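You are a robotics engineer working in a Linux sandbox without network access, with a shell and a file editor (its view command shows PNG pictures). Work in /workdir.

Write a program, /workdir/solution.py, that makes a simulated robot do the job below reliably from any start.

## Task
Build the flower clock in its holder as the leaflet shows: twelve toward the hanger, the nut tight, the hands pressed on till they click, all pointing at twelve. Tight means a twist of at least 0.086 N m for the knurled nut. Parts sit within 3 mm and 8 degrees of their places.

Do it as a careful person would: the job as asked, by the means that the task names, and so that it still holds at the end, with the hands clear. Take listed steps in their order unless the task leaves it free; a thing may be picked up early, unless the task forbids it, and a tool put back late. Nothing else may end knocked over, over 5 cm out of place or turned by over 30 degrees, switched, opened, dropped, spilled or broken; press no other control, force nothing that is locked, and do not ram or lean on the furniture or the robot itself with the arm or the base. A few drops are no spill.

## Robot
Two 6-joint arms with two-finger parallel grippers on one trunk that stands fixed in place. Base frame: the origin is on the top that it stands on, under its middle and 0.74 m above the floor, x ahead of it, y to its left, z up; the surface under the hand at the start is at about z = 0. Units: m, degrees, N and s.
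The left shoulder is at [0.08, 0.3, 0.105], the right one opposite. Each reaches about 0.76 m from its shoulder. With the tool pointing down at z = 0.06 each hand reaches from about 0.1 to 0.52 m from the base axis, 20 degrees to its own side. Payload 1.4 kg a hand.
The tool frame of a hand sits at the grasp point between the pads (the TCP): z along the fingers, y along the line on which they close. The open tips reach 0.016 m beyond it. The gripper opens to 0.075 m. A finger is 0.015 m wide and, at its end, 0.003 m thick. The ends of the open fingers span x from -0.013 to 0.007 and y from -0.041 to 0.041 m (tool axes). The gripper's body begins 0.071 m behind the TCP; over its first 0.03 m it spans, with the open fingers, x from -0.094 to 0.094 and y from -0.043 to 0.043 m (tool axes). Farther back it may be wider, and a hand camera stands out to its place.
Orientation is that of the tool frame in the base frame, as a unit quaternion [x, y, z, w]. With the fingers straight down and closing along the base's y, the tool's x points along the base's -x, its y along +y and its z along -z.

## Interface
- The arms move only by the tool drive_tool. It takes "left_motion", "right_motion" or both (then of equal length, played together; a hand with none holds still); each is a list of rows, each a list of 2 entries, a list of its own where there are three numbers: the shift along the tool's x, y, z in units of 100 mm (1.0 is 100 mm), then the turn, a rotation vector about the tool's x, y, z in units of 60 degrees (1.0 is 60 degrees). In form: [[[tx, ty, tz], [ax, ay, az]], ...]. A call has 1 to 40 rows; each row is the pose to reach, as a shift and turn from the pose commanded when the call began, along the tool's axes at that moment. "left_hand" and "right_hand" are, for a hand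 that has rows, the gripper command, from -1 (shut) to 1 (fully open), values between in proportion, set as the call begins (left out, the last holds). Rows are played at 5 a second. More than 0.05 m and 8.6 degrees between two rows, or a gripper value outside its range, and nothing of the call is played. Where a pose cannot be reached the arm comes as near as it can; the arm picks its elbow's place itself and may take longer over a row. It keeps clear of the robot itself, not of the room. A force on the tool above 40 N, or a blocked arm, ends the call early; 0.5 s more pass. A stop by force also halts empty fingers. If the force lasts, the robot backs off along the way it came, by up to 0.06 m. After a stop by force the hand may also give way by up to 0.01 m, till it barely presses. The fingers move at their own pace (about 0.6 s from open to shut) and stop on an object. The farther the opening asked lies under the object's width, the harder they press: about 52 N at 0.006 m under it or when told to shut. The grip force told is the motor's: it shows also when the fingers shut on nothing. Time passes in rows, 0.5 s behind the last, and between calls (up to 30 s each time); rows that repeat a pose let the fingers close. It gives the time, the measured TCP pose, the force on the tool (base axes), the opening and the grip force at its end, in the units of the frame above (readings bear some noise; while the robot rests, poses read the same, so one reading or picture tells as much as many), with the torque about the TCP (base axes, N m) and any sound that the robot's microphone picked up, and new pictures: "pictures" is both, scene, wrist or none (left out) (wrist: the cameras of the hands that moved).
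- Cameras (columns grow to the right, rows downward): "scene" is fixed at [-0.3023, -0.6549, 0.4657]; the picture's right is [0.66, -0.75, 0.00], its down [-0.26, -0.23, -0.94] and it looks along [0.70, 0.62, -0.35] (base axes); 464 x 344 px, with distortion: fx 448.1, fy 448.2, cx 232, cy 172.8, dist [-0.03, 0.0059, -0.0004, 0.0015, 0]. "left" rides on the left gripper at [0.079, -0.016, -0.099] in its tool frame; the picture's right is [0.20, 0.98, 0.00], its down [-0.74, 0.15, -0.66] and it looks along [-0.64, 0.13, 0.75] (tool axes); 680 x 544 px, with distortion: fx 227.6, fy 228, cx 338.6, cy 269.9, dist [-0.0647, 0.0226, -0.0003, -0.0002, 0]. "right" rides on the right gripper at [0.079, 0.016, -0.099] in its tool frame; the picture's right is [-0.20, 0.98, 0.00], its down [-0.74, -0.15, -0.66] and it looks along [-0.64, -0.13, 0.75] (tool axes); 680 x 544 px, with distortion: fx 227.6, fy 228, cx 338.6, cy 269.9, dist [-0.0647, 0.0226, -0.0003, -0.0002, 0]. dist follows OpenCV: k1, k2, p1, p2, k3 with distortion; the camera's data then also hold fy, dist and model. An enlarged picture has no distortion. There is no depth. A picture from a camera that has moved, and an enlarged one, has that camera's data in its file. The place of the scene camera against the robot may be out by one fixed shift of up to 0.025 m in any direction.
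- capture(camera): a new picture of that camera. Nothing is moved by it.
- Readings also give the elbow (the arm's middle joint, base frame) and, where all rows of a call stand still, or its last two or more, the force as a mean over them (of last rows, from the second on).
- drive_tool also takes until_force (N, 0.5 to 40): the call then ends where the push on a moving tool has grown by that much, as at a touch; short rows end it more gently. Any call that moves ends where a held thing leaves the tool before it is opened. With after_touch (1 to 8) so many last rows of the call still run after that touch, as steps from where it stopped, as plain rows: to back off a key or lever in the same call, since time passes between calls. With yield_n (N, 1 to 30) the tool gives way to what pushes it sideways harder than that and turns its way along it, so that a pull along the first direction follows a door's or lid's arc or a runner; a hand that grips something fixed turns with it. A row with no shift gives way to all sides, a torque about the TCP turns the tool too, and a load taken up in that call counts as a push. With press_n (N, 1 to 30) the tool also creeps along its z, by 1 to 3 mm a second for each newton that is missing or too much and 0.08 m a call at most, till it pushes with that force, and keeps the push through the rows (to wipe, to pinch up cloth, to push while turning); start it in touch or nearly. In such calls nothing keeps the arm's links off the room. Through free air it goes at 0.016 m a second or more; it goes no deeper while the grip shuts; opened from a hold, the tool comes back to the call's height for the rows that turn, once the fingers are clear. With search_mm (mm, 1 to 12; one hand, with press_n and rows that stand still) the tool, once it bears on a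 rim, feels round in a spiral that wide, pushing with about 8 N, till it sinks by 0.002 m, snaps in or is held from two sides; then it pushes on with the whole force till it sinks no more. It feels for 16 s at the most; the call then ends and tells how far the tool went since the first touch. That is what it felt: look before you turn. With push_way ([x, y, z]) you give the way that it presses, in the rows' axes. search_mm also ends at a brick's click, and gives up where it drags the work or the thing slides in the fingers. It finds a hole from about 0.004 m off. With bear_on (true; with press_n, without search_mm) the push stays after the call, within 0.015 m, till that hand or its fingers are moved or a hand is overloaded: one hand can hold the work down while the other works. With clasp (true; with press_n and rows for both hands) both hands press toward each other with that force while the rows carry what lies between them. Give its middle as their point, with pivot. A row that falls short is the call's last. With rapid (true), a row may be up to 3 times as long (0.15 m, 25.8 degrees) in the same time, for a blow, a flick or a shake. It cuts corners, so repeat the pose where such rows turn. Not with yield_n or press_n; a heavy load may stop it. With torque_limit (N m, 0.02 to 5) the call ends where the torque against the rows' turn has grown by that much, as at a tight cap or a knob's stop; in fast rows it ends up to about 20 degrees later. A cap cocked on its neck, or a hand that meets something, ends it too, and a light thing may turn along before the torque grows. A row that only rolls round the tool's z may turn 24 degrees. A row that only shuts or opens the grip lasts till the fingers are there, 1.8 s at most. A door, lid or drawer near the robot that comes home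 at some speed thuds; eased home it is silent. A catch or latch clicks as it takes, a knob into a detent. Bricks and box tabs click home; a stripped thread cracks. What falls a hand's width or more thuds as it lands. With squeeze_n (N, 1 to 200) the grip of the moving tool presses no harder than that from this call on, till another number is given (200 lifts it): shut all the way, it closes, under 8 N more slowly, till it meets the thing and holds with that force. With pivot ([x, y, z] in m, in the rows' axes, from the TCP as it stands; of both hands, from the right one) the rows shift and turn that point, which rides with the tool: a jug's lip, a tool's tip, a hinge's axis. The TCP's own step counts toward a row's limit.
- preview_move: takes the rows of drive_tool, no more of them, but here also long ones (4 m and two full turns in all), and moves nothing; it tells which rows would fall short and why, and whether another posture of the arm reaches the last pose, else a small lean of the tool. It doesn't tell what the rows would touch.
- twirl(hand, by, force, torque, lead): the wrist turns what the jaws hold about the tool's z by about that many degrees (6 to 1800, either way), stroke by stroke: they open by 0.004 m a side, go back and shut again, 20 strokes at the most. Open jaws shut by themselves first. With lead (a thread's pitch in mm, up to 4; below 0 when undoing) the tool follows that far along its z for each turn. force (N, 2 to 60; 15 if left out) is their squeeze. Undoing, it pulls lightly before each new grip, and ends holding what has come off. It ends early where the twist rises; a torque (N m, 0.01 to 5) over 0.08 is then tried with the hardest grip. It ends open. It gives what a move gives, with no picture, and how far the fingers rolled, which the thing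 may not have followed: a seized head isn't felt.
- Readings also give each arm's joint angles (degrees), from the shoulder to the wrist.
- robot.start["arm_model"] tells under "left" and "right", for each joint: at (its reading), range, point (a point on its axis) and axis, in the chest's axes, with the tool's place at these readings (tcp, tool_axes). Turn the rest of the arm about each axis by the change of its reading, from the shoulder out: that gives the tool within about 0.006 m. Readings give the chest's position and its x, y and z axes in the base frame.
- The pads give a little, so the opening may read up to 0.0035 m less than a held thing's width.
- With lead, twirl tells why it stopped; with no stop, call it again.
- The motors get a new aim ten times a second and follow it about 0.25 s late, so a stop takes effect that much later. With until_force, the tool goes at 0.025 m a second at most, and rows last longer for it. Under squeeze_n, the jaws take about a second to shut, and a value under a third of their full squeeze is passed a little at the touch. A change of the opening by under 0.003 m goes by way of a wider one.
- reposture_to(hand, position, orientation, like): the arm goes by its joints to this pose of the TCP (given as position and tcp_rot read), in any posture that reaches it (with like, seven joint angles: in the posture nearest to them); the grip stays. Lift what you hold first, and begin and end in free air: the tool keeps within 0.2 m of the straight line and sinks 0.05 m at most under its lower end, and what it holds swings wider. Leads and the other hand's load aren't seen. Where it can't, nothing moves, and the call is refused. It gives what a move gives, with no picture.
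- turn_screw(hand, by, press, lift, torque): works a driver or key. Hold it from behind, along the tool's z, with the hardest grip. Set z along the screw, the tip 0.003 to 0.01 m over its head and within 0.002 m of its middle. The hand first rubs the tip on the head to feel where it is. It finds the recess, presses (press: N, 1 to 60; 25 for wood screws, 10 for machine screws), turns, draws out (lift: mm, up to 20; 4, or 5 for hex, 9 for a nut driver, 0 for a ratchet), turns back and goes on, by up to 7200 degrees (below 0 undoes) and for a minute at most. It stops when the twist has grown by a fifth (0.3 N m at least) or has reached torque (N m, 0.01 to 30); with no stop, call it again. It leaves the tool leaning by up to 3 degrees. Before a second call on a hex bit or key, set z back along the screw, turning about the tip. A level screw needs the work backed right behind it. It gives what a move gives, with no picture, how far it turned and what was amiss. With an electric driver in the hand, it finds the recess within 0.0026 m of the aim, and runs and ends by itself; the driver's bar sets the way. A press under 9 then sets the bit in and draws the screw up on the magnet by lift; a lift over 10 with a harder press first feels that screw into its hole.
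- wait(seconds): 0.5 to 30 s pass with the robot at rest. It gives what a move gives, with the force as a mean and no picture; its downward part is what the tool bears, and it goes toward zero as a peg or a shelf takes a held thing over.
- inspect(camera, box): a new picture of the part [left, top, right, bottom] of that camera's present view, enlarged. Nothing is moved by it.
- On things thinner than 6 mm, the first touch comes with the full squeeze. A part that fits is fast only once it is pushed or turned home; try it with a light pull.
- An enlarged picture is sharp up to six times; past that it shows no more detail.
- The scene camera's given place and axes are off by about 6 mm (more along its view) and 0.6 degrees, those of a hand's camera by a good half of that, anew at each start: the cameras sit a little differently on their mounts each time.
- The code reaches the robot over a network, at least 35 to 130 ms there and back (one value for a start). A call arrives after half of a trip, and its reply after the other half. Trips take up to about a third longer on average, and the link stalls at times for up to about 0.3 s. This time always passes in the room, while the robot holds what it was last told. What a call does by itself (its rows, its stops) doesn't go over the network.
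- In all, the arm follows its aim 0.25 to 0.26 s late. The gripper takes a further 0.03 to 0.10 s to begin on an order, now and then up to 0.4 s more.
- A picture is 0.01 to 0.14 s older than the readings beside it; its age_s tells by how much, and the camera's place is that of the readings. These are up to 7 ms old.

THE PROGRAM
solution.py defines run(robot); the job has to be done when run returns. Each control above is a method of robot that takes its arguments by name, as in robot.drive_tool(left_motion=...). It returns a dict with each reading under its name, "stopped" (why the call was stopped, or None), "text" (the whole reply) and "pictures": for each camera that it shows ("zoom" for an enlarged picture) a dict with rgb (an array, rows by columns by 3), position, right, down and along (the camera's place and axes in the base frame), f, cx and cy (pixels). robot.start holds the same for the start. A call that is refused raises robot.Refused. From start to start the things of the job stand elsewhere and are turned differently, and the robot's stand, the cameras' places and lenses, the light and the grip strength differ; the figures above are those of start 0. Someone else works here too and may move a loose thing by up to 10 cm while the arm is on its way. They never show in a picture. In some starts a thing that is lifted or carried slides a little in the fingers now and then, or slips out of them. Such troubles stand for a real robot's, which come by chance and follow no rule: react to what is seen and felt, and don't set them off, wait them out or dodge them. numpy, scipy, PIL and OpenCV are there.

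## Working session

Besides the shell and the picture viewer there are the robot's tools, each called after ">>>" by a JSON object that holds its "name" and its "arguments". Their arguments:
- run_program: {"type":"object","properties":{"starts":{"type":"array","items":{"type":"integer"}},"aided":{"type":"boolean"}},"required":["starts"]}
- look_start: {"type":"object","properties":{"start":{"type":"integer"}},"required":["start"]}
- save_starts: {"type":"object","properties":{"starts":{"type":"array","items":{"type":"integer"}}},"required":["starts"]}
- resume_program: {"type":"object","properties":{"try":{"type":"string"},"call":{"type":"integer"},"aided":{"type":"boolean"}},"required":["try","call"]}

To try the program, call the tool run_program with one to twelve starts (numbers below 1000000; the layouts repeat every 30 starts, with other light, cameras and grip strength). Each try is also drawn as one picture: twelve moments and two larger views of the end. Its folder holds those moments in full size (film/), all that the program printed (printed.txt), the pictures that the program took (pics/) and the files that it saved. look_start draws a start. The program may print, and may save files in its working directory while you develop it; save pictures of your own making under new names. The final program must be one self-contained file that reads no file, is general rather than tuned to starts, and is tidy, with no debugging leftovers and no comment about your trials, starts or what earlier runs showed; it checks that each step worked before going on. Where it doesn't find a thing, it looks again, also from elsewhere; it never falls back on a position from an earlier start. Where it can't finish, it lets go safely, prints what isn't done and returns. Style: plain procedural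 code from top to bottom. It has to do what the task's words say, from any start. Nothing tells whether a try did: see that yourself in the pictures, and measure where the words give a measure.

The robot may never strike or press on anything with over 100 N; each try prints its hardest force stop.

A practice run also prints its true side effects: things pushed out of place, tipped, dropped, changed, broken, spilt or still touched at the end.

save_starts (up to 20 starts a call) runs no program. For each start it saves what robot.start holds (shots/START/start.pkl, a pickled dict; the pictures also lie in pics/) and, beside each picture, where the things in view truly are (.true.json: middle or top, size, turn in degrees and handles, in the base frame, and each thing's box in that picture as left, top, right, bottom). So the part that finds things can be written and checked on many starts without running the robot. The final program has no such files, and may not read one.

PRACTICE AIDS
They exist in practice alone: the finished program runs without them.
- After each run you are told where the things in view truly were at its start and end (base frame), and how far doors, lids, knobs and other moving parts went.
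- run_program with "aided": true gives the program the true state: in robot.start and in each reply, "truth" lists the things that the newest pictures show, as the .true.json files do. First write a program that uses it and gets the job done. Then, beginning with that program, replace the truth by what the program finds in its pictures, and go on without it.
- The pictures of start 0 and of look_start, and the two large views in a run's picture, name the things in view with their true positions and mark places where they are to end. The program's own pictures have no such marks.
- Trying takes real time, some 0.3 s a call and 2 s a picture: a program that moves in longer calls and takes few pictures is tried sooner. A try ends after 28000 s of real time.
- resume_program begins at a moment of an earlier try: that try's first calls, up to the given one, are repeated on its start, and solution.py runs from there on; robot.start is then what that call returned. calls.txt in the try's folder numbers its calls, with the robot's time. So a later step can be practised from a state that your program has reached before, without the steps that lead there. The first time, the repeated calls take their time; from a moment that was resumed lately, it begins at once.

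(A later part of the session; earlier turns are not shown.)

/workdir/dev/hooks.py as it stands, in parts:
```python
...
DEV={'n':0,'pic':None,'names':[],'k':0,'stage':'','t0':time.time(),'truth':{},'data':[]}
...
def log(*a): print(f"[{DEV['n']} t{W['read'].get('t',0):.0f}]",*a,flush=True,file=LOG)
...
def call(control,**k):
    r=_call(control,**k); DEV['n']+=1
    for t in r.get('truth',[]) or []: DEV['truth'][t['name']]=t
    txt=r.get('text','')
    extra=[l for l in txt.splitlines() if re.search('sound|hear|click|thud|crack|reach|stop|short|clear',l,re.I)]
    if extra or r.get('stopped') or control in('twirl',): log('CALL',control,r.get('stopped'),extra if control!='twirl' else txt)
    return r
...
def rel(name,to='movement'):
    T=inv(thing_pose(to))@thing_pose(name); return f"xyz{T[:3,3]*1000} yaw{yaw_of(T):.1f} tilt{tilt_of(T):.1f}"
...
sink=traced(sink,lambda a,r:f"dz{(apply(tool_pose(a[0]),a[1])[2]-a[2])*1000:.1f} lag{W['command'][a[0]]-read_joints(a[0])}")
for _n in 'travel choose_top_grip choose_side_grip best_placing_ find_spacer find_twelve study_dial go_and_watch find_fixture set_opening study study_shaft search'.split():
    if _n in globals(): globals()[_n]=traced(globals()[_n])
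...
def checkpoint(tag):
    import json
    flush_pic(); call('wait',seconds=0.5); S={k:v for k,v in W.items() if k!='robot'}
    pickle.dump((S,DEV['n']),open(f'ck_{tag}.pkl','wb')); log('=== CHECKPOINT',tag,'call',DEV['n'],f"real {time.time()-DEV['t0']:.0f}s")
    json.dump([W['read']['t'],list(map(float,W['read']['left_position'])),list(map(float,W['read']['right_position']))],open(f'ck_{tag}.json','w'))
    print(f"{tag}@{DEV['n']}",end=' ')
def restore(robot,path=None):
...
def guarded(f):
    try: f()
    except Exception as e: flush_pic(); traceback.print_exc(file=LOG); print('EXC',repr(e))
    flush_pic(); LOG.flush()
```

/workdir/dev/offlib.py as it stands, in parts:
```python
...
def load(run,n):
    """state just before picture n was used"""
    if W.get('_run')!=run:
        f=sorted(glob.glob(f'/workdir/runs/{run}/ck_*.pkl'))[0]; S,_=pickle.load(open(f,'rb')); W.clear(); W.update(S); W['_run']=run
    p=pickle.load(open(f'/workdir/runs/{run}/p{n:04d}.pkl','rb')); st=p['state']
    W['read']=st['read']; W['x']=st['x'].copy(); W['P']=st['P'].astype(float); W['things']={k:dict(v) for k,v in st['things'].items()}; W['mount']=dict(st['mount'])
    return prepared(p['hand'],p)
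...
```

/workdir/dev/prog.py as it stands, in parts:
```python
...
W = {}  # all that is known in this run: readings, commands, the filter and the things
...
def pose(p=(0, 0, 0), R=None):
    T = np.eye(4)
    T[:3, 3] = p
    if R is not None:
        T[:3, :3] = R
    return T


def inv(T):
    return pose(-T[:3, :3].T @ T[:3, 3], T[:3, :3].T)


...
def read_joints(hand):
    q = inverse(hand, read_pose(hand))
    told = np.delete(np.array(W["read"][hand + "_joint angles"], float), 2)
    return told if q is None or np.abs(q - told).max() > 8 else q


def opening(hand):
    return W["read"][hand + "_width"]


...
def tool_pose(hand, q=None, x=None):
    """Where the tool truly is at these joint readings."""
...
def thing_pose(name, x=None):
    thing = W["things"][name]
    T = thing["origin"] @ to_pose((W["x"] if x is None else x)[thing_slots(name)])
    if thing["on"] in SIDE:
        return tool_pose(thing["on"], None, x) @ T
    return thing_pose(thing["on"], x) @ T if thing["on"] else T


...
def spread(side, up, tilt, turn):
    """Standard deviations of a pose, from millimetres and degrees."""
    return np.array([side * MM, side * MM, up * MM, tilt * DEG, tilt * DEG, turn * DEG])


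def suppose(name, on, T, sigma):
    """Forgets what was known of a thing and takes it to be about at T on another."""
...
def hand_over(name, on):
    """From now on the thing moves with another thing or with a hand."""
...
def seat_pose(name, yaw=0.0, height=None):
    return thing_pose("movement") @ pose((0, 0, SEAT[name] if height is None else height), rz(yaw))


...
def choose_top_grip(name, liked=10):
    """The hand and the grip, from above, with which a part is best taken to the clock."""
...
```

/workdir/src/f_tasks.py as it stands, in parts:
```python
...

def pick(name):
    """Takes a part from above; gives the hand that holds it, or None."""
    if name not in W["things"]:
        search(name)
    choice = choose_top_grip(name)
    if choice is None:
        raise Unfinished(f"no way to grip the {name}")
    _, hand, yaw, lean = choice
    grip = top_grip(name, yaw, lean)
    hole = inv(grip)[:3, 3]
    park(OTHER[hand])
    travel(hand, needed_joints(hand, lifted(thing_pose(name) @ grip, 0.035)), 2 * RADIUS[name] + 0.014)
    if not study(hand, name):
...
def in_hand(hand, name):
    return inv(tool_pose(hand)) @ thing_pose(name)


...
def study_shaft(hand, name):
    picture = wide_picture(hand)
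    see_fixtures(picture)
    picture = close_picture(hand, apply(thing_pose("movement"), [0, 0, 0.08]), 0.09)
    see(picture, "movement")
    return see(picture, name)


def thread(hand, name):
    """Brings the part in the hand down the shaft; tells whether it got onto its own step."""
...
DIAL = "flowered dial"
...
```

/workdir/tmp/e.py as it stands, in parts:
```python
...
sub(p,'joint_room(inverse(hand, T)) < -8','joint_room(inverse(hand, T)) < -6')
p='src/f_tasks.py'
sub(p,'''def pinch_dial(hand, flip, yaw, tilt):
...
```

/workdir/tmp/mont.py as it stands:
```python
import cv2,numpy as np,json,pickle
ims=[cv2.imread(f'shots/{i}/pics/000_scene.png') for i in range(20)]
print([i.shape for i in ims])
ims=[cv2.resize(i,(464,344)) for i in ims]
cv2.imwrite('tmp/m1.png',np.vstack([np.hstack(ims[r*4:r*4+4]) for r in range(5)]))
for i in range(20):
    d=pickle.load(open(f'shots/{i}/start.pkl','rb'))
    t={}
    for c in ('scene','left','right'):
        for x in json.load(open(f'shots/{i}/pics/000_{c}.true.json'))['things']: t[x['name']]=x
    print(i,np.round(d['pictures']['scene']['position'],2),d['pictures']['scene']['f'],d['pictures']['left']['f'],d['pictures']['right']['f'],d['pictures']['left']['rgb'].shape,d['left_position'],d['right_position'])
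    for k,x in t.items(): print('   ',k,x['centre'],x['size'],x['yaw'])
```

```bash
cd /workdir && cat dev/offlib.py dev/draw.py dev/mont.py dev/ed.py dev/build.py; cat dev/offplan.py; ls dev; ls runs/012_start0/film; cat shots/0/*right.true.json | head -c 5000
```

```text
import sys,pickle,time,glob; sys.path.insert(0,'/workdir/dev')
exec(open('/workdir/dev/prog.py').read()); exec(open('/workdir/dev/draw.py').read())
from mont import mont
np.set_printoptions(precision=2,suppress=True,linewidth=200)
U=np.r_[[1000]*3,[57.296]*3]
def load(run,n):
    """state just before picture n was used"""
    if W.get('_run')!=run:
        f=sorted(glob.glob(f'/workdir/runs/{run}/ck_*.pkl'))[0]; S,_=pickle.load(open(f,'rb')); W.clear(); W.update(S); W['_run']=run
    p=pickle.load(open(f'/workdir/runs/{run}/p{n:04d}.pkl','rb')); st=p['state']
    W['read']=st['read']; W['x']=st['x'].copy(); W['P']=st['P'].astype(float); W['things']={k:dict(v) for k,v in st['things'].items()}; W['mount']=dict(st['mount'])
    return prepared(p['hand'],p)
def rect(p,T,o,ex,ey,w,h,res,grid=1):
    a,b=np.meshgrid(np.arange(w[0],w[1],res),np.arange(h[1],h[0],-res))
    P=(np.array(o)+a[...,None]*np.array(ex)+b[...,None]*np.array(ey))/1000
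    u=project(p,apply(inv(camera_pose(p['hand']))@T,P)).astype(np.float32); im=cv2.remap(p['rgb'],u[...,0],u[...,1],cv2.INTER_CUBIC)[:,:,::-1].copy()
    if grid:
        for v in np.arange(np.ceil(h[0]/grid)*grid,h[1],grid):
            y=int(round((h[1]-v)/res)); big=round(v/grid)%5==0; cv2.line(im,(0,y),(14 if big else 6,y),(0,255,0),1)
            if big: cv2.putText(im,f'{v:g}',(16,y+4),0,.4,(0,255,0),1)
        for v in np.arange(np.ceil(w[0]/grid)*grid,w[1],grid):
            x=int(round((v-w[0])/res)); big=round(v/grid)%5==0; H=im.shape[0]; cv2.line(im,(x,H),(x,H-(14 if big else 6)),(0,255,0),1)
            if big: cv2.putText(im,f'{v:g}',(x-8,H-17),0,.4,(0,255,0),1)
    return im
def overlay(picture, names, scale=1):
    im=cv2.resize(np.ascontiguousarray(picture['rgb'][:,:,::-1]),None,fx=scale,fy=scale,interpolation=cv2.INTER_CUBIC)
    h=picture['hand']
    for name in names:
        if name=='fingers':
            e=finger_outline(h,opening(h)); T=inv(W['mount'][h])
        else:
            if name not in W['things']: continue
            T=inv(camera_pose(h))@thing_pose(name); e=visible_outline(picture,name,T)
        if not len(e): continue
        for u in project(picture,apply(T,e[:,:3])):
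            u=((u+.5)*scale-.5)
            if np.abs(u).max()<5000: cv2.circle(im,(int(u[0]*8),int(u[1]*8)),8,(0,255,0) if name not in('movement','fingers') else (255,0,255),-1,cv2.LINE_AA,3)
    return im
import sys,cv2,numpy as np
def mont(files,cols,out='/workdir/tmp/m.png',size=None):
    ims=[cv2.imread(f) if isinstance(f,str) else f for f in files]
    if size is None: size=(ims[0].shape[1],ims[0].shape[0])
    ims=[cv2.resize(i,size,interpolation=cv2.INTER_AREA) for i in ims]
    for i,f in zip(ims,files):
        if isinstance(f,str): cv2.putText(i,'/'.join(f.split('/')[-2:])[-34:-4],(3,14),0,0.45,(0,255,0),1)
    while len(ims)%cols: ims.append(np.zeros_like(ims[0]))
    cv2.imwrite(out,np.vstack([np.hstack(ims[i:i+cols]) for i in range(0,len(ims),cols)]))
if __name__=='__main__':
    a=sys.argv[1].split(':'); cols=int(a[0]); size=None
    if len(a)>1: size=(int(a[1]),int(int(a[1])*0.8))
    mont(sys.argv[2:],cols,size=size)
def sub(p,a,b,n=1):
    p='/workdir/'+p; s=open(p).read(); assert a in s,(p,a); open(p,'w').write(s.replace(a,b) if n==0 else s.replace(a,b,n))
def cut(p,a,b,new):
    """replace from marker a up to (not including) marker b"""
    p='/workdir/'+p; s=open(p).read(); i=s.index(a); j=s.index(b,i+1) if b else len(s); open(p,'w').write(s[:i]+new+s[j:])
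def fn(p,name,new):
    """replace a whole top-level function"""
    import re
    p='/workdir/'+p; s=open(p).read(); i=s.index(f'def {name}(');
    assert i==0 or s[i-1]=='\n',name
    m=re.search(r'\n\n\n(?=\S)',s[i:]); j=i+m.start()+3 if m else len(s)
    new=new.strip('\n')
    open(p,'w').write(s[:i]+(new+('\n\n\n' if m else '\n') if new else '')+s[j:])
"""python3 dev/build.py [devscript]  -> solution.py (with dev hooks + optional script), always dev/prog.py (plain)"""
import sys,glob
src=''.join(open(f).read() for f in sorted(glob.glob('/workdir/src/*.py')))
open('/workdir/dev/prog.py','w').write(src)
if len(sys.argv)>1:
    if sys.argv[1]=='final': out=src
    else:
        out=src+'\n\n'+open('/workdir/dev/hooks.py').read()
        if sys.argv[1]!='dev': out+='\n\n'+open(sys.argv[1]).read()
    compile(out,'solution.py','exec')
    open('/workdir/solution.py','w').write(out)
print('built',len(src.splitlines()),'lines')
import sys,pickle,time; sys.path.insert(0,'/workdir/dev')
exec(open('/workdir/dev/prog.py').read())
from kin import layout
np.set_printoptions(precision=1,suppress=True,linewidth=200)
class R: pass
R.start=pickle.load(open(f'/workdir/shots/0/start.pkl','rb'))
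def setup(s):
    t=layout(s); W['robot']=R; W['read']=R.start
    start_filter([*FIXTURES,*PARTS]); start_cameras()
    z=np.zeros(6)
    for n,tn in (('holder','clock holder'),('dial board',)*2,('hands board',)*2):
        suppose(n,None,pose((*t[tn]['centre'][:2],0),rz(t[tn]['yaw']+90)),z)
    suppose('movement','holder',np.eye(4),z)
    for n,row in PARTS.items():
        if row[4]: suppose(n,row[4],peg_pose(n),z)
    suppose('dial spacer',None,pose(np.array(t['dial spacer']['centre'])-[0,0,.004]),z)
if __name__=='__main__':
  for s in map(int,sys.argv[1:]):
    setup(s); out=[]; t0=time.time()
    for n in PARTS:
        if n=='flowered dial':
            o=choose_side_grip(); out.append('DIAL '+(f'{o[1][0]} {o[0]:.2f} {o[2:]}' if o else 'NONE'))
        else:
            o=choose_top_grip(n); out.append(n.split()[0 if n in POINTER else 1][:3]+' '+(f'{o[1][0]}{o[0]:.1f}/{o[3]}' if o else 'NONE'))
        suppose(n,'movement',pose((0,0,SEAT[n])),np.zeros(6))
    print(s,' | '.join(out),f'{time.time()-t0:.0f}s',flush=True)
__pycache__
base.py
build.py
draw.py
ed.py
fing.pkl
fiterr.py
fitfing.py
fitfix.py
hooks.py
kin.py
kin0.py
lib.py
mont.py
off1.py
offlib.py
offplan.py
plot.py
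prog.py
rect.py
s1.py
vis.py
00_227s.png
01_249s.png
02_264s.png
03_264s.png
04_278s.png
05_294s.png
06_315s.png
07_332s.png
08_350s.png
09_350s.png
10_369s.png
11_385s.pngcat: 'shots/0/*right.true.json': No such file or directory
```

```bash
cd /workdir && rm -f tmp/m.png; python3 dev/mont.py 3:560 runs/012_start0/v0235.jpg runs/012_start0/v0253.jpg runs/012_start0/v0258.jpg runs/012_start0/v0281.jpg runs/012_start0/v0314.jpg runs/012_start0/v0327.jpg; ls shots/0 shots/0/pics; python3 -c "
import json,glob
for f in glob.glob('shots/0/**/*.true.json',recursive=True):
    d=json.load(open(f)); print(f)
    for t in (d if isinstance(d,list) else d.get('things',d)): print('  ',t)
" | cut -c1-330
```

```text
shots/0:
pics
start.pkl

shots/0/pics:
000_left.json
000_left.png
000_left.true.json
000_right.json
000_right.png
000_right.true.json
000_scene.json
000_scene.png
000_scene.true.json
shots/0/pics/000_scene.true.json
   {'name': 'steel hanger', 'centre': [0.291, 0.374, 0.021], 'size': [0.03, 0.066, 0.001], 'yaw': -76.0, 'tilt': 0, 'foot_top_z': [0.02, 0.021], 'box': [83, 174, 105, 183]}
   {'name': 'rubber gasket', 'centre': [0.399, 0.4, 0.021], 'size': [0.024, 0.023, 0.002], 'yaw': -76.0, 'tilt': 0, 'foot_top_z': [0.02, 0.023]}
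   {'name': 'dial spacer', 'centre': [0.381, -0.286, 0.012], 'size': [0.04, 0.038, 0.008], 'yaw': -74.0, 'tilt': 0, 'foot_top_z': [0.008, 0.016], 'box': [310, 243, 331, 257]}
   {'name': 'flowered dial', 'centre': [0.326, 0.254, 0.064], 'size': [0.12, 0.12, 0.001], 'yaw': -76.0, 'tilt': 0, 'foot_top_z': [0.063, 0.064], 'box': [107, 162, 153, 179]}
   {'name': 'brass washer', 'centre': [0.304, -0.25, 0.021], 'size': [0.019, 0.018, 0.002], 'yaw': -82.0, 'tilt': 0, 'foot_top_z': [0.02, 0.022], 'box': [278, 253, 289, 258]}
   {'name': 'knurled nut', 'centre': [0.244, -0.258, 0.024], 'size': [0.019, 0.018, 0.008], 'yaw': -82.0, 'tilt': 0, 'foot_top_z': [0.02, 0.028], 'box': [262, 264, 273, 273]}
   {'name': 'hour hand', 'centre': [0.28, -0.309, 0.023], 'size': [0.012, 0.039, 0.005], 'yaw': -82.0, 'tilt': 0, 'foot_top_z': [0.02, 0.025], 'box': [296, 267, 308, 278]}
   {'name': 'minute hand', 'centre': [0.295, -0.368, 0.023], 'size': [0.012, 0.053, 0.005], 'yaw': -82.0, 'tilt': 0, 'foot_top_z': [0.02, 0.025], 'box': [328, 274, 341, 289]}
   {'name': 'second hand', 'centre': [0.305, -0.427, 0.023], 'size': [0.012, 0.056, 0.006], 'yaw': -82.0, 'tilt': 0, 'foot_top_z': [0.02, 0.026], 'box': [362, 283, 376, 301]}
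   {'name': 'dial board', 'centre': [0.348, 0.311, 0.034], 'size': [0.24, 0.22, 0.067], 'yaw': -76.0, 'tilt': 0, 'foot_top_z': [0.0, 0.067], 'box': [64, 164, 184, 208]}
   {'name': 'hands board', 'centre': [0.315, -0.335, 0.012], 'size': [0.24, 0.22, 0.024], 'yaw': -82.0, 'tilt': 0, 'foot_top_z': [0.0, 0.024], 'box': [252, 233, 408, 338]}
   {'name': 'clock movement', 'centre': [0.355, -0.01, 0.067], 'size': [0.056, 0.056, 0.054], 'yaw': -90.0, 'tilt': 0, 'foot_top_z': [0.04, 0.094], 'box': [194, 181, 228, 207]}
   {'name': 'clock leaflet', 'centre': [0.604, -0.068, 0.133], 'size': [0.42, 0.193, 0.265], 'yaw': -87.0, 'tilt': 0, 'foot_top_z': [0.0, 0.265], 'box': [208, 82, 390, 230]}
   {'name': 'clock holder', 'centre': [0.355, -0.01, 0.024], 'size': [0.13, 0.13, 0.048], 'yaw': -90.0, 'tilt': 0, 'foot_top_z': [0.0, 0.048], 'box': [172, 197, 227, 236]}
   {'name': 'cork block', 'centre': [0.615, 0.61, 0.018], 'size': [0.11, 0.06, 0.035], 'yaw': -102.0, 'tilt': 0, 'foot_top_z': [0.0, 0.035], 'box': [122, 130, 148, 147]}
   {'name': 'cd spindle', 'centre': [0.625, -0.63, 0.043], 'size': [0.132, 0.132, 0.085], 'yaw': 90.0, 'tilt': 0, 'foot_top_z': [0.0, 0.085]}
shots/0/pics/000_right.true.json
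   {'name': 'steel hanger', 'centre': [0.291, 0.374, 0.021], 'size': [0.03, 0.066, 0.001], 'yaw': -76.0, 'tilt': 0, 'foot_top_z': [0.02, 0.021]}
   {'name': 'rubber gasket', 'centre': [0.399, 0.4, 0.021], 'size': [0.024, 0.023, 0.002], 'yaw': -76.0, 'tilt': 0, 'foot_top_z': [0.02, 0.023]}
   {'name': 'dial spacer', 'centre': [0.381, -0.286, 0.012], 'size': [0.04, 0.038, 0.008], 'yaw': -74.0, 'tilt': 0, 'foot_top_z': [0.008, 0.016], 'box': [323, 154, 367, 200]}
   {'name': 'flowered dial', 'centre': [0.326, 0.254, 0.064], 'size': [0.12, 0.12, 0.001], 'yaw': -76.0, 'tilt': 0, 'foot_top_z': [0.063, 0.064]}
   {'name': 'brass washer', 'centre': [0.304, -0.25, 0.021], 'size': [0.019, 0.018, 0.002], 'yaw': -82.0, 'tilt': 0, 'foot_top_z': [0.02, 0.022], 'box': [364, 39, 393, 76]}
   {'name': 'knurled nut', 'centre': [0.244, -0.258, 0.024], 'size': [0.019, 0.018, 0.008], 'yaw': -82.0, 'tilt': 0, 'foot_top_z': [0.02, 0.028]}
   {'name': 'hour hand', 'centre': [0.28, -0.309, 0.023], 'size': [0.012, 0.039, 0.005], 'yaw': -82.0, 'tilt': 0, 'foot_top_z': [0.02, 0.025], 'box': [263, -8, 298, 70]}
   {'name': 'minute hand', 'centre': [0.295, -0.368, 0.023], 'size': [0.012, 0.053, 0.005], 'yaw': -82.0, 'tilt': 0, 'foot_top_z': [0.02, 0.025], 'box': [182, 30, 237, 125]}
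   {'name': 'second hand', 'centre': [0.305, -0.427, 0.023], 'size': [0.012, 0.056, 0.006], 'yaw': -82.0, 'tilt': 0, 'foot_top_z': [0.02, 0.026], 'box': [114, 70, 179, 156]}
   {'name': 'dial board', 'centre': [0.348, 0.311, 0.034], 'size': [0.24, 0.22, 0.067], 'yaw': -76.0, 'tilt': 0, 'foot_top_z': [0.0, 0.067]}
   {'name': 'hands board', 'centre': [0.315, -0.335, 0.012], 'size': [0.24, 0.22, 0.024], 'yaw': -82.0, 'tilt': 0, 'foot_top_z': [0.0, 0.024], 'box': [1, -38, 437, 253]}
   {'name': 'clock movement', 'centre': [0.355, -0.01, 0.067], 'size': [0.056, 0.056, 0.054], 'yaw': -90.0, 'tilt': 0, 'foot_top_z': [0.04, 0.094]}
   {'name': 'clock leaflet', 'centre': [0.604, -0.068, 0.133], 'size': [0.42, 0.193, 0.265], 'yaw': -87.0, 'tilt': 0, 'foot_top_z': [0.0, 0.265], 'box': [365, 226, 743, 594]}
   {'name': 'clock holder', 'centre': [0.355, -0.01, 0.024], 'size': [0.13, 0.13, 0.048], 'yaw': -90.0, 'tilt': 0, 'foot_top_z': [0.0, 0.048], 'box': [565, -56, 743, 179]}
   {'name': 'cork block', 'centre': [0.615, 0.61, 0.018], 'size': [0.11, 0.06, 0.035], 'yaw': -102.0, 'tilt': 0, 'foot_top_z': [0.0, 0.035]}
   {'name': 'cd spindle', 'centre': [0.625, -0.63, 0.043], 'size': [0.132, 0.132, 0.085], 'yaw': 90.0, 'tilt': 0, 'foot_top_z': [0.0, 0.085], 'box': [122, 329, 205, 404]}
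shots/0/pics/000_left.true.json
   {'name': 'steel hanger', 'centre': [0.291, 0.374, 0.021], 'size': [0.03, 0.066, 0.001], 'yaw': -76.0, 'tilt': 0, 'foot_top_z': [0.02, 0.021], 'box': [459, -9, 542, 134]}
   {'name': 'rubber gasket', 'centre': [0.399, 0.4, 0.021], 'size': [0.024, 0.023, 0.002], 'yaw': -76.0, 'tilt': 0, 'foot_top_z': [0.02, 0.023], 'box': [438, 215, 466, 239]}
   {'name': 'dial spacer', 'centre': [0.381, -0.286, 0.012], 'size': [0.04, 0.038, 0.008], 'yaw': -74.0, 'tilt': 0, 'foot_top_z': [0.008, 0.016]}
   {'name': 'flowered dial', 'centre': [0.326, 0.254, 0.064], 'size': [0.12, 0.12, 0.001], 'yaw': -76.0, 'tilt': 0, 'foot_top_z': [0.063, 0.064], 'box': [175, -11, 408, 203]}
   {'name': 'brass washer', 'centre': [0.304, -0.25, 0.021], 'size': [0.019, 0.018, 0.002], 'yaw': -82.0, 'tilt': 0, 'foot_top_z': [0.02, 0.022]}
   {'name': 'knurled nut', 'centre': [0.244, -0.258, 0.024], 'size': [0.019, 0.018, 0.008], 'yaw': -82.0, 'tilt': 0, 'foot_top_z': [0.02, 0.028]}
   {'name': 'hour hand', 'centre': [0.28, -0.309, 0.023], 'size': [0.012, 0.039, 0.005], 'yaw': -82.0, 'tilt': 0, 'foot_top_z': [0.02, 0.025]}
   {'name': 'minute hand', 'centre': [0.295, -0.368, 0.023], 'size': [0.012, 0.053, 0.005], 'yaw': -82.0, 'tilt': 0, 'foot_top_z': [0.02, 0.025]}
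   {'name': 'second hand', 'centre': [0.305, -0.427, 0.023], 'size': [0.012, 0.056, 0.006], 'yaw': -82.0, 'tilt': 0, 'foot_top_z': [0.02, 0.026]}
   {'name': 'dial board', 'centre': [0.348, 0.311, 0.034], 'size': [0.24, 0.22, 0.067], 'yaw': -76.0, 'tilt': 0, 'foot_top_z': [0.0, 0.067], 'box': [240, -21, 594, 258]}
   {'name': 'hands board', 'centre': [0.315, -0.335, 0.012], 'size': [0.24, 0.22, 0.024], 'yaw': -82.0, 'tilt': 0, 'foot_top_z': [0.0, 0.024]}
   {'name': 'clock movement', 'centre': [0.355, -0.01, 0.067], 'size': [0.056, 0.056, 0.054], 'yaw': -90.0, 'tilt': 0, 'foot_top_z': [0.04, 0.094]}
   {'name': 'clock leaflet', 'centre': [0.604, -0.068, 0.133], 'size': [0.42, 0.193, 0.265], 'yaw': -87.0, 'tilt': 0, 'foot_top_z': [0.0, 0.265], 'box': [-66, 223, 208, 595]}
   {'name': 'clock holder', 'centre': [0.355, -0.01, 0.024], 'size': [0.13, 0.13, 0.048], 'yaw': -90.0, 'tilt': 0, 'foot_top_z': [0.0, 0.048], 'box': [-67, -56, 93, 171]}
   {'name': 'cork block', 'centre': [0.615, 0.61, 0.018], 'size': [0.11, 0.06, 0.035], 'yaw': -102.0, 'tilt': 0, 'foot_top_z': [0.0, 0.035], 'box': [474, 341, 546, 391]}
   {'name': 'cd spindle', 'centre': [0.625, -0.63, 0.043], 'size': [0.132, 0.132, 0.085], 'yaw': 90.0, 'tilt': 0, 'foot_top_z': [0.0, 0.085]}
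```

View /workdir/tmp/m.png

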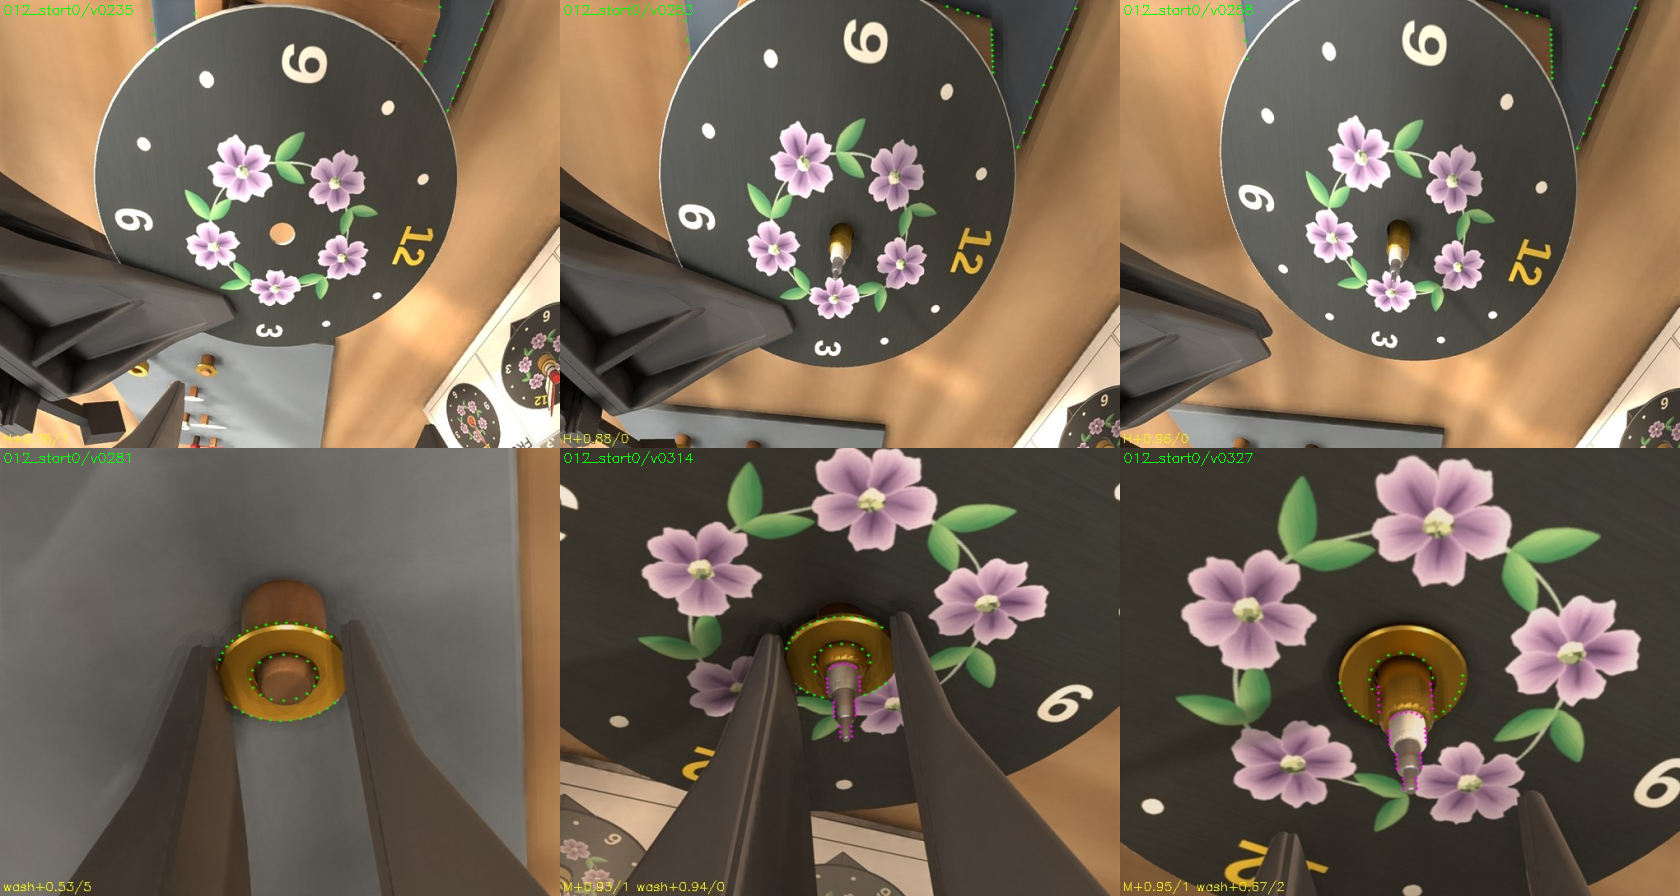

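```bash
cd /workdir && python3 - <<'E'
import sys; sys.path.insert(0,'/workdir/dev'); from ed import *
sub('src/f_tasks.py','def pick(name):','def pick(name, liked=10):')
sub('src/f_tasks.py','choice = choose_top_grip(name)','choice = choose_top_grip(name, liked)')
sub('dev/hooks.py',"choose_side_grip best_placing_ find_spacer find_twelve study_dial","choose_side_grip best_placing_ find_spacer study_dial")
open('/workdir/dev/hooks.py','a').write('''
def tr(*names):
    out=[]
    for n in names:
        t=DEV['truth'].get(n)
        if t: out.append(f"{n}: c{np.array(t['centre'])*1000} z{t['foot_top_z']} yaw{t['yaw']} tilt{t['tilt']} "+str({k:v for k,v in t.items() if k not in('name','centre','size','yaw','tilt','foot_top_z','box')} or ''))
    log('   TRUTH',' | '.join(out))
''')
E
cat > dev/s1.py <<'E'
def run(robot):
    def job():
        restore(robot); DEV['keep']=True
        name='knurled nut'
        hand=pick(name,0); checkpoint('nutpick')
        through,aim=thread(hand,name); tr(name,DIAL)
        ok=sink(hand,in_hand(hand,name)[:3,3],seat_pose(name)[2,3],3)
        study_shaft(hand,name); tr(name,DIAL); log('force',W['read'][hand+'_ft_force'])
        checkpoint('nuton')
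        for k in range(3):
            call('twirl',hand=hand,by=180,force=15,lead=0.75)
            log('after twirl',read_joints(hand),opening(hand),(inv(thing_pose('movement'))@tool_pose(hand))[:3,3]*1000)
            if k==0: hand_over(name,'movement')
            suppose(name,'movement',pose((0,0,0.075)),spread(0.5,3,2,1))
            study_shaft(hand,name); log(rel(name)); tr(name,DIAL,'brass washer','clock holder')
        checkpoint('nuttw')
    guarded(job)
E
python3 dev/build.py dev/s1.py
```

```text
built 1617 lines
```

>>> {"name": "resume_program", "arguments": {"try": "012_start0", "call": 328, "aided": true}}

```text
start 0: the program ran to its end; ended at 565 s after 80 calls; force stops 0; side effects: clock movement is still touched; clock spacer is still touched; picture: runs/013_start0/film.png
truly, at the start (base frame, m): steel hanger middle [0.291, 0.374, 0.021], turned -76.0 degrees; rubber gasket middle [0.399, 0.4, 0.021], turned -76.0 degrees; dial spacer middle [0.381, -0.286, 0.012], turned -74.0 degrees; flowered dial middle [0.326, 0.254, 0.064], turned -76.0 degrees; brass washer middle [0.304, -0.25, 0.021], turned -82.0 degrees; knurled nut middle [0.244, -0.258, 0.024], turned -82.0 degrees; hour hand middle [0.28, -0.309, 0.023], turned -82.0 degrees; minute hand middle [0.295, -0.368, 0.023], turned -82.0 degrees; second hand middle [0.305, -0.427, 0.023], turned -82.0 degrees; dial board middle [0.348, 0.311, 0.034], turned -76.0 degrees; hands board middle [0.315, -0.335, 0.012], turned -82.0 degrees; clock movement middle [0.355, -0.01, 0.067], turned -90.0 degrees; clock leaflet middle [0.604, -0.068, 0.133], turned -87.0 degrees; clock holder middle [0.355, -0.01, 0.024], turned -90.0 degrees; cork block middle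 [0.615, 0.61, 0.018], turned -102.0 degrees; cd spindle middle [0.625, -0.63, 0.043], turned 90.0 degrees
truly, at the end (base frame, m): steel hanger middle [0.374, -0.009, 0.056], turned -90.0 degrees; dial spacer middle [0.355, -0.009, 0.063], turned -44.0 degrees; flowered dial middle [0.374, -0.109, 0.006], turned -130.0 degrees; brass washer middle [0.355, -0.01, 0.068], turned -42.0 degrees; knurled nut middle [0.355, -0.01, 0.08], turned -136.0 degrees; hour hand middle [0.28, -0.309, 0.023], turned -82.0 degrees; minute hand middle [0.295, -0.368, 0.023], turned -82.0 degrees; second hand middle [0.305, -0.427, 0.023], turned -82.0 degrees; clock movement middle [0.355, -0.01, 0.067], turned -89.0 degrees; clock holder middle [0.355, -0.01, 0.024], turned -90.0 degrees; clock leaflet middle [0.604, -0.068, 0.133], turned -87.0 degrees; dial board middle [0.348, 0.311, 0.034], turned -76.0 degrees; hands board middle [0.315, -0.335, 0.012], turned -82.0 degrees
nutpick@349 nuton@398 nuttw@408
```

```bash
cd /workdir && cut -c1-330 runs/013_start0/log.txt | grep -v preview_move; head -5 runs/013_start0/calls.txt; wc -l runs/013_start0/calls.txt
```

```text
[328 t385] restored /workdir/runs/012_start0/ck_wash.pkl drift [ 0.2 -0.1 -0.3] [-0.1 -0.1 -0.2]
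[328 t385] choose_top_grip knurled nut (0 calls) -> (np.float64(1.0994800071378479), 'right', np.int64(0), 5)  
[331 t391] travel right (3 calls) ->   
[333 t391]   pic 332 r x1.0 H+0.64/3 M+0.62/3 hB+0.64/1 dial-0.18/0 nut+0.88/0
[333 t391]   pic 333 r x5.9 nut+0.84/1
[333 t391] study right knurled nut (2 calls) -> True  
[334 t394] move right (1 calls) ->  miss[-0.47 -1.67 -2.62] rot[-0.04  0.3  -0.08] 
[336 t394]   pic 335 r x1.0 H+0.61/3 M+0.61/1 hB+0.87/2 dial-0.15/0 nut+0.84/0
[336 t394]   pic 336 r x5.5 nut+0.88/1
[336 t394] study right knurled nut (2 calls) -> True  
[337 t397] move right (1 calls) ->  miss[ 0.32 -0.82 -1.14] rot[0.   0.16 0.22] 
[338 t397]   pic 338 r x5.2 nut+0.89/3
[338 t397] study right knurled nut (1 calls) -> True  
[342 t402] trim right (4 calls) -> True miss[-0.03  0.22 -0.33] 
[344 t405] set_opening right (1 calls) ->   
[346 t405]   pic 345 r x1.0 H+0.60/1 M+0.60/0 hB+0.97/2 dial-0.31/0 nut+0.72/0
[346 t405]   pic 346 r x5.2 nut+0.88/2
[346 t405] study right knurled nut (2 calls) -> True  
[347 t409] move right (1 calls) ->  miss[-1.21 -0.29 -0.12] rot[-0. -0.  0.] nut xyz[-112.91 -250.     39.5 ] yaw7.6 tilt0.3 inhand[-0.22 -0.09 18.07] w18.0
[348 t409]   pic 348 r x5.2 nut+1.00/0
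[348 t409] study right knurled nut (1 calls) -> True  nut xyz[-112.79 -249.73   39.58] yaw7.6 tilt0.6 inhand[-0.2  -0.03 17.98] w18.0
[349 t410] === CHECKPOINT nutpick call 349 real 285s
[352 t415] travel right (3 calls) ->   nut xyz[ -3.01   1.5  106.64] yaw40.2 tilt0.4 inhand[-0.2  -0.03 17.98] w18.0
[354 t415]   pic 353 r x1.0 H-0.54/1 M+0.61/1 dB+0.73/1 hB+0.62/1 dial-0.10/0
[354 t415]   pic 354 r x5.3 M+1.00/1 nut+0.98/0
[354 t415] study_shaft right knurled nut (2 calls) -> True  nut xyz[ -2.79   2.89 107.85] yaw40.3 tilt0.5 inhand[-0.16  0.02 17.92] w18.0
[355 t418] move right (1 calls) ->  miss[-0.62 -0.58 -4.07] rot[ 0.16  0.53 -0.03] nut xyz[-0.72 -0.72 92.41] yaw40.0 tilt0.6 inhand[-0.16  0.02 17.92] w18.0
[357 t418]   pic 356 r x1.0 H+0.67/6 M-0.07/0 dB+0.73/2 hB-0.33/0 dial-0.10/0
[357 t418]   pic 357 r x5.0 M+1.00/4 nut+0.95/0
[357 t418] study_shaft right knurled nut (2 calls) -> True  nut xyz[-1.82 -0.24 92.32] yaw40.1 tilt0.7 inhand[-0.13  0.04 17.89] w18.0
[371 t434] trim right (14 calls) -> True miss[-0.54  0.41  0.5 ] nut xyz[-0.53  0.42 97.  ] yaw40.1 tilt1.4 inhand[-0.13  0.04 17.89] w18.0
[372 t436] move right (1 calls) ->  miss[-1.77 -0.98 -1.92] rot[-0.15  0.12  0.08] nut xyz[-1.83 -0.95 80.57] yaw39.9 tilt0.2 inhand[-0.13  0.04 17.89] w18.0
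[374 t436]   pic 373 r x1.0 H+0.63/1 dB+0.64/2 hB+0.77/1 dial-0.10/0
[374 t436]   pic 374 r x4.7 nut+0.88/0
[374 t436] study_shaft right knurled nut (2 calls) -> True  nut xyz[-1.46 -1.33 80.81] yaw39.9 tilt0.1 inhand[-0.1   0.06 17.85] w18.0
[388 t451] trim right (14 calls) -> True miss[ 0.09  0.11 -0.35] nut xyz[ 0.09  0.11 82.15] yaw40.0 tilt0.7 inhand[-0.1   0.06 17.85] w18.0
[392 t454] sink right (4 calls) -> True dz-0.1 lag[ 0.07  1.62 -0.05 -0.01  0.06  0.07] nut xyz[-0.98  0.2  76.92] yaw40.1 tilt0.2 inhand[-0.1   0.06 17.85] w18.0
[394 t454]   pic 393 r x1.0 H-0.38/4 M+0.86/1 dB-0.54/8 hB-0.55/0 dial-0.08/0
[394 t454]   pic 394 r x4.6 M+1.00/3 nut+1.00/0
[394 t454] study_shaft right knurled nut (2 calls) -> True  nut xyz[-0.72 -0.42 76.84] yaw40.1 tilt0.1 inhand[-0.07  0.07 17.8 ] w18.0
[394 t454]    TRUTH knurled nut: c[355. -10.  80.] z[0.076, 0.084] yaw-50.0 tilt0  | flowered dial: c[ 374. -109.    6.] z[-0.002, 0.014] yaw-130.0 tilt5 
[395 t457] sink right (1 calls) -> False dz6.3 lag[0.04 2.23 0.01 0.02 0.01 0.04] nut xyz[-0.43 -0.52 76.65] yaw40.1 tilt0.1 inhand[-0.07  0.07 17.8 ] w18.0
[397 t457]   pic 396 r x1.0 H+0.71/1 M-0.50/0 dB+0.62/6 hB+0.64/0 dial-0.08/0
[397 t457]   pic 397 r x4.6 M+0.93/1 nut+1.00/0
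[397 t457] study_shaft right knurled nut (2 calls) -> True  nut xyz[-0.4  -0.38 77.1 ] yaw39.9 tilt0.2 inhand[-0.04  0.07 17.75] w18.0
[397 t457]    TRUTH knurled nut: c[355. -10.  80.] z[0.076, 0.084] yaw-50.0 tilt0  | flowered dial: c[ 374. -109.    6.] z[-0.002, 0.014] yaw-130.0 tilt5 
[397 t457] force [-0.9, -0.6, 4.6]
[398 t459] === CHECKPOINT nuton call 398 real 413s
[399 t493] CALL twirl the arm has no room for the strokes t: 493.0
left_position: [0.1993, 0.4671, 0.1954]
left_tcp_rot: [-0.429, 0.903, 0.021, 0.036]
left_ft_force: [-0.5, 0.0, 0.1]
left_moment: [0.02, -0.07, 0.0]
left_width: 0.0751
left_grip_force: 0.1
left_joint angles: [-50.0, -4.5, 0.0, 92.1, 87.6, 90.4, 0.8]
left_elbow: [0.059, 0.2973, 0.3684]
right_position: [0.3545, -0.0001, 0.0875]
right_tcp_rot: [0.624, 0.78, 0.041, -0.002]
right_ft_force: [3.5, 3.9, 1.2]
right_moment: [-0.07, 0.03, 0.05]
right_width: 0.0376
right_grip_force: 12.6
right_joint angles: [39.7, 24.1, 0.0, 84.6, 66.8, 88.8, 117.1]
right_elbow: [0.1595, -0.221, 0.3456]
chest position: [0.0, -0.0, 0.1049]
chest axes: [[1.0, 0.0, 0.0], [0.0, 1.0, 0.0], [0.0, 0.0, 1.0]]
fingers rolled: 93.0
strokes: 5
stopped: the arm has no room for the strokes
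[399 t493] after twirl [ 39.71  24.11  84.51  66.82  88.83 117.07] 0.0376 [ 1.53 -3.4  84.77]
[401 t493]   pic 400 r x1.0 H+0.90/4 M-0.31/1 hB-0.31/1 dial-0.11/1
[401 t493]   pic 401 r x4.2 M+0.88/4 nut+0.98/2
[401 t493] study_shaft right knurled nut (2 calls) -> True  
[401 t493] xyz[ 0.06  0.01 77.92] yaw0.0 tilt1.5
[401 t493]    TRUTH knurled nut: c[356. -10.  80.] z[0.076, 0.084] yaw-137.0 tilt0  | flowered dial: c[ 374. -109.    6.] z[-0.002, 0.014] yaw-130.0 tilt5  | brass washer: c[356. -10.  69.] z[0.068, 0.07] yaw-38.0 tilt1  | clock holder: c[355. -10.  24.] z[0.0, 0.048] yaw-90.0 tilt0 
[402 t559] CALL twirl the grip shut on nothing t: 558.6
left_position: [0.1989, 0.4669, 0.1957]
left_tcp_rot: [-0.43, 0.902, 0.021, 0.036]
left_ft_force: [0.2, -0.3, 0.5]
left_mean force: [0.19, 0.36, 0.05]
left_moment: [-0.01, -0.05, -0.02]
left_width: 0.0751
left_grip_force: 0.1
left_joint angles: [-50.0, -4.6, 0.0, 92.1, 87.7, 90.5, 0.9]
left_elbow: [0.059, 0.2973, 0.3684]
right_position: [0.3576, 0.0042, 0.0777]
right_tcp_rot: [0.519, 0.853, 0.049, 0.011]
right_ft_force: [0.0, -1.2, 3.3]
right_mean force: [-0.56, -0.95, 3.6]
right_moment: [-0.16, 0.06, 0.05]
right_width: 0.0504
right_grip_force: 10.1
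right_joint angles: [39.6, 26.7, 0.0, 82.9, 64.6, 89.4, 102.2]
right_elbow: [0.1681, -0.2137, 0.3411]
chest position: [0.0, -0.0, 0.1049]
chest axes: [[1.0, 0.0, 0.0], [0.0, 1.0, 0.0], [0.0, 0.0, 1.0]]
fingers rolled: 10.0
strokes: 2
stopped: the grip shut on nothing
[402 t559] after twirl [ 39.58  26.8   82.71  64.77  89.35 102.24] 0.0504 [ 3.31  2.05 73.7 ]
[404 t559]   pic 403 r x1.0 H+0.83/15 hB+0.85/6 dial-0.08/0
[404 t559]   pic 404 r x4.1 M+1.00/7 nut+0.94/1
[404 t559] study_shaft right knurled nut (2 calls) -> True  
[404 t559] xyz[-0.2   0.25 76.48] yaw-0.0 tilt0.5
[404 t559]    TRUTH knurled nut: c[355. -10.  80.] z[0.076, 0.084] yaw-136.0 tilt0  | flowered dial: c[ 374. -109.    6.] z[-0.002, 0.013] yaw-130.0 tilt5  | brass washer: c[355. -10.  68.] z[0.067, 0.069] yaw-42.0 tilt0  | clock holder: c[355. -10.  24.] z[0.0, 0.048] yaw-90.0 tilt0 
[405 t562] CALL twirl the jaws are shut, and hold nothing t: 562.0
left_position: [0.1989, 0.4669, 0.1957]
left_tcp_rot: [-0.43, 0.902, 0.021, 0.036]
left_ft_force: [0.2, 0.3, 0.6]
left_mean force: [0.3, 0.21, 0.0]
left_moment: [0.0, -0.02, -0.06]
left_width: 0.0751
left_grip_force: 0.2
left_joint angles: [-50.0, -4.6, 0.0, 92.1, 87.7, 90.5, 0.9]
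left_elbow: [0.059, 0.2973, 0.3684]
right_position: [0.3578, 0.0043, 0.0777]
right_tcp_rot: [0.52, 0.853, 0.05, 0.011]
right_ft_force: [0.1, -0.6, 3.7]
right_mean force: [-0.44, -0.9, 3.52]
right_moment: [-0.1, 0.01, 0.07]
right_width: 0.05
right_grip_force: 19.0
right_joint angles: [39.6, 26.7, 0.0, 82.9, 64.6, 89.4, 102.3]
right_elbow: [0.1681, -0.2137, 0.3411]
chest position: [0.0, -0.0, 0.1049]
chest axes: [[1.0, 0.0, 0.0], [0.0, 1.0, 0.0], [0.0, 0.0, 1.0]]
fingers rolled: 0.0
strokes: 0
stopped: the jaws are shut, and hold nothing
[405 t562] after twirl [ 39.56  26.73  82.83  64.61  89.32 102.33] 0.05 [ 5.53  1.82 74.14]
[407 t562]   pic 406 r x1.0 H+1.00/1 M+0.75/0 hB+0.83/1 dial-0.11/0
[407 t562]   pic 407 r x4.1 M+0.88/0 nut+0.94/1
[407 t562] study_shaft right knurled nut (2 calls) -> True  
[407 t562] xyz[-0.12  0.24 76.57] yaw-0.0 tilt0.3
[407 t562]    TRUTH knurled nut: c[355. -10.  80.] z[0.076, 0.084] yaw-136.0 tilt0  | flowered dial: c[ 374. -109.    6.] z[-0.002, 0.013] yaw-130.0 tilt5  | brass washer: c[355. -10.  68.] z[0.067, 0.069] yaw-42.0 tilt0  | clock holder: c[355. -10.  24.] z[0.0, 0.048] yaw-90.0 tilt0 
[408 t564] === CHECKPOINT nuttw call 408 real 688s
1 1.1 s reposture_to
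2 3.2 s drive_tool
3 3.4 s capture
4 5.8 s reposture_to
5 7.9 s drive_tool
408 runs/013_start0/calls.txt
```

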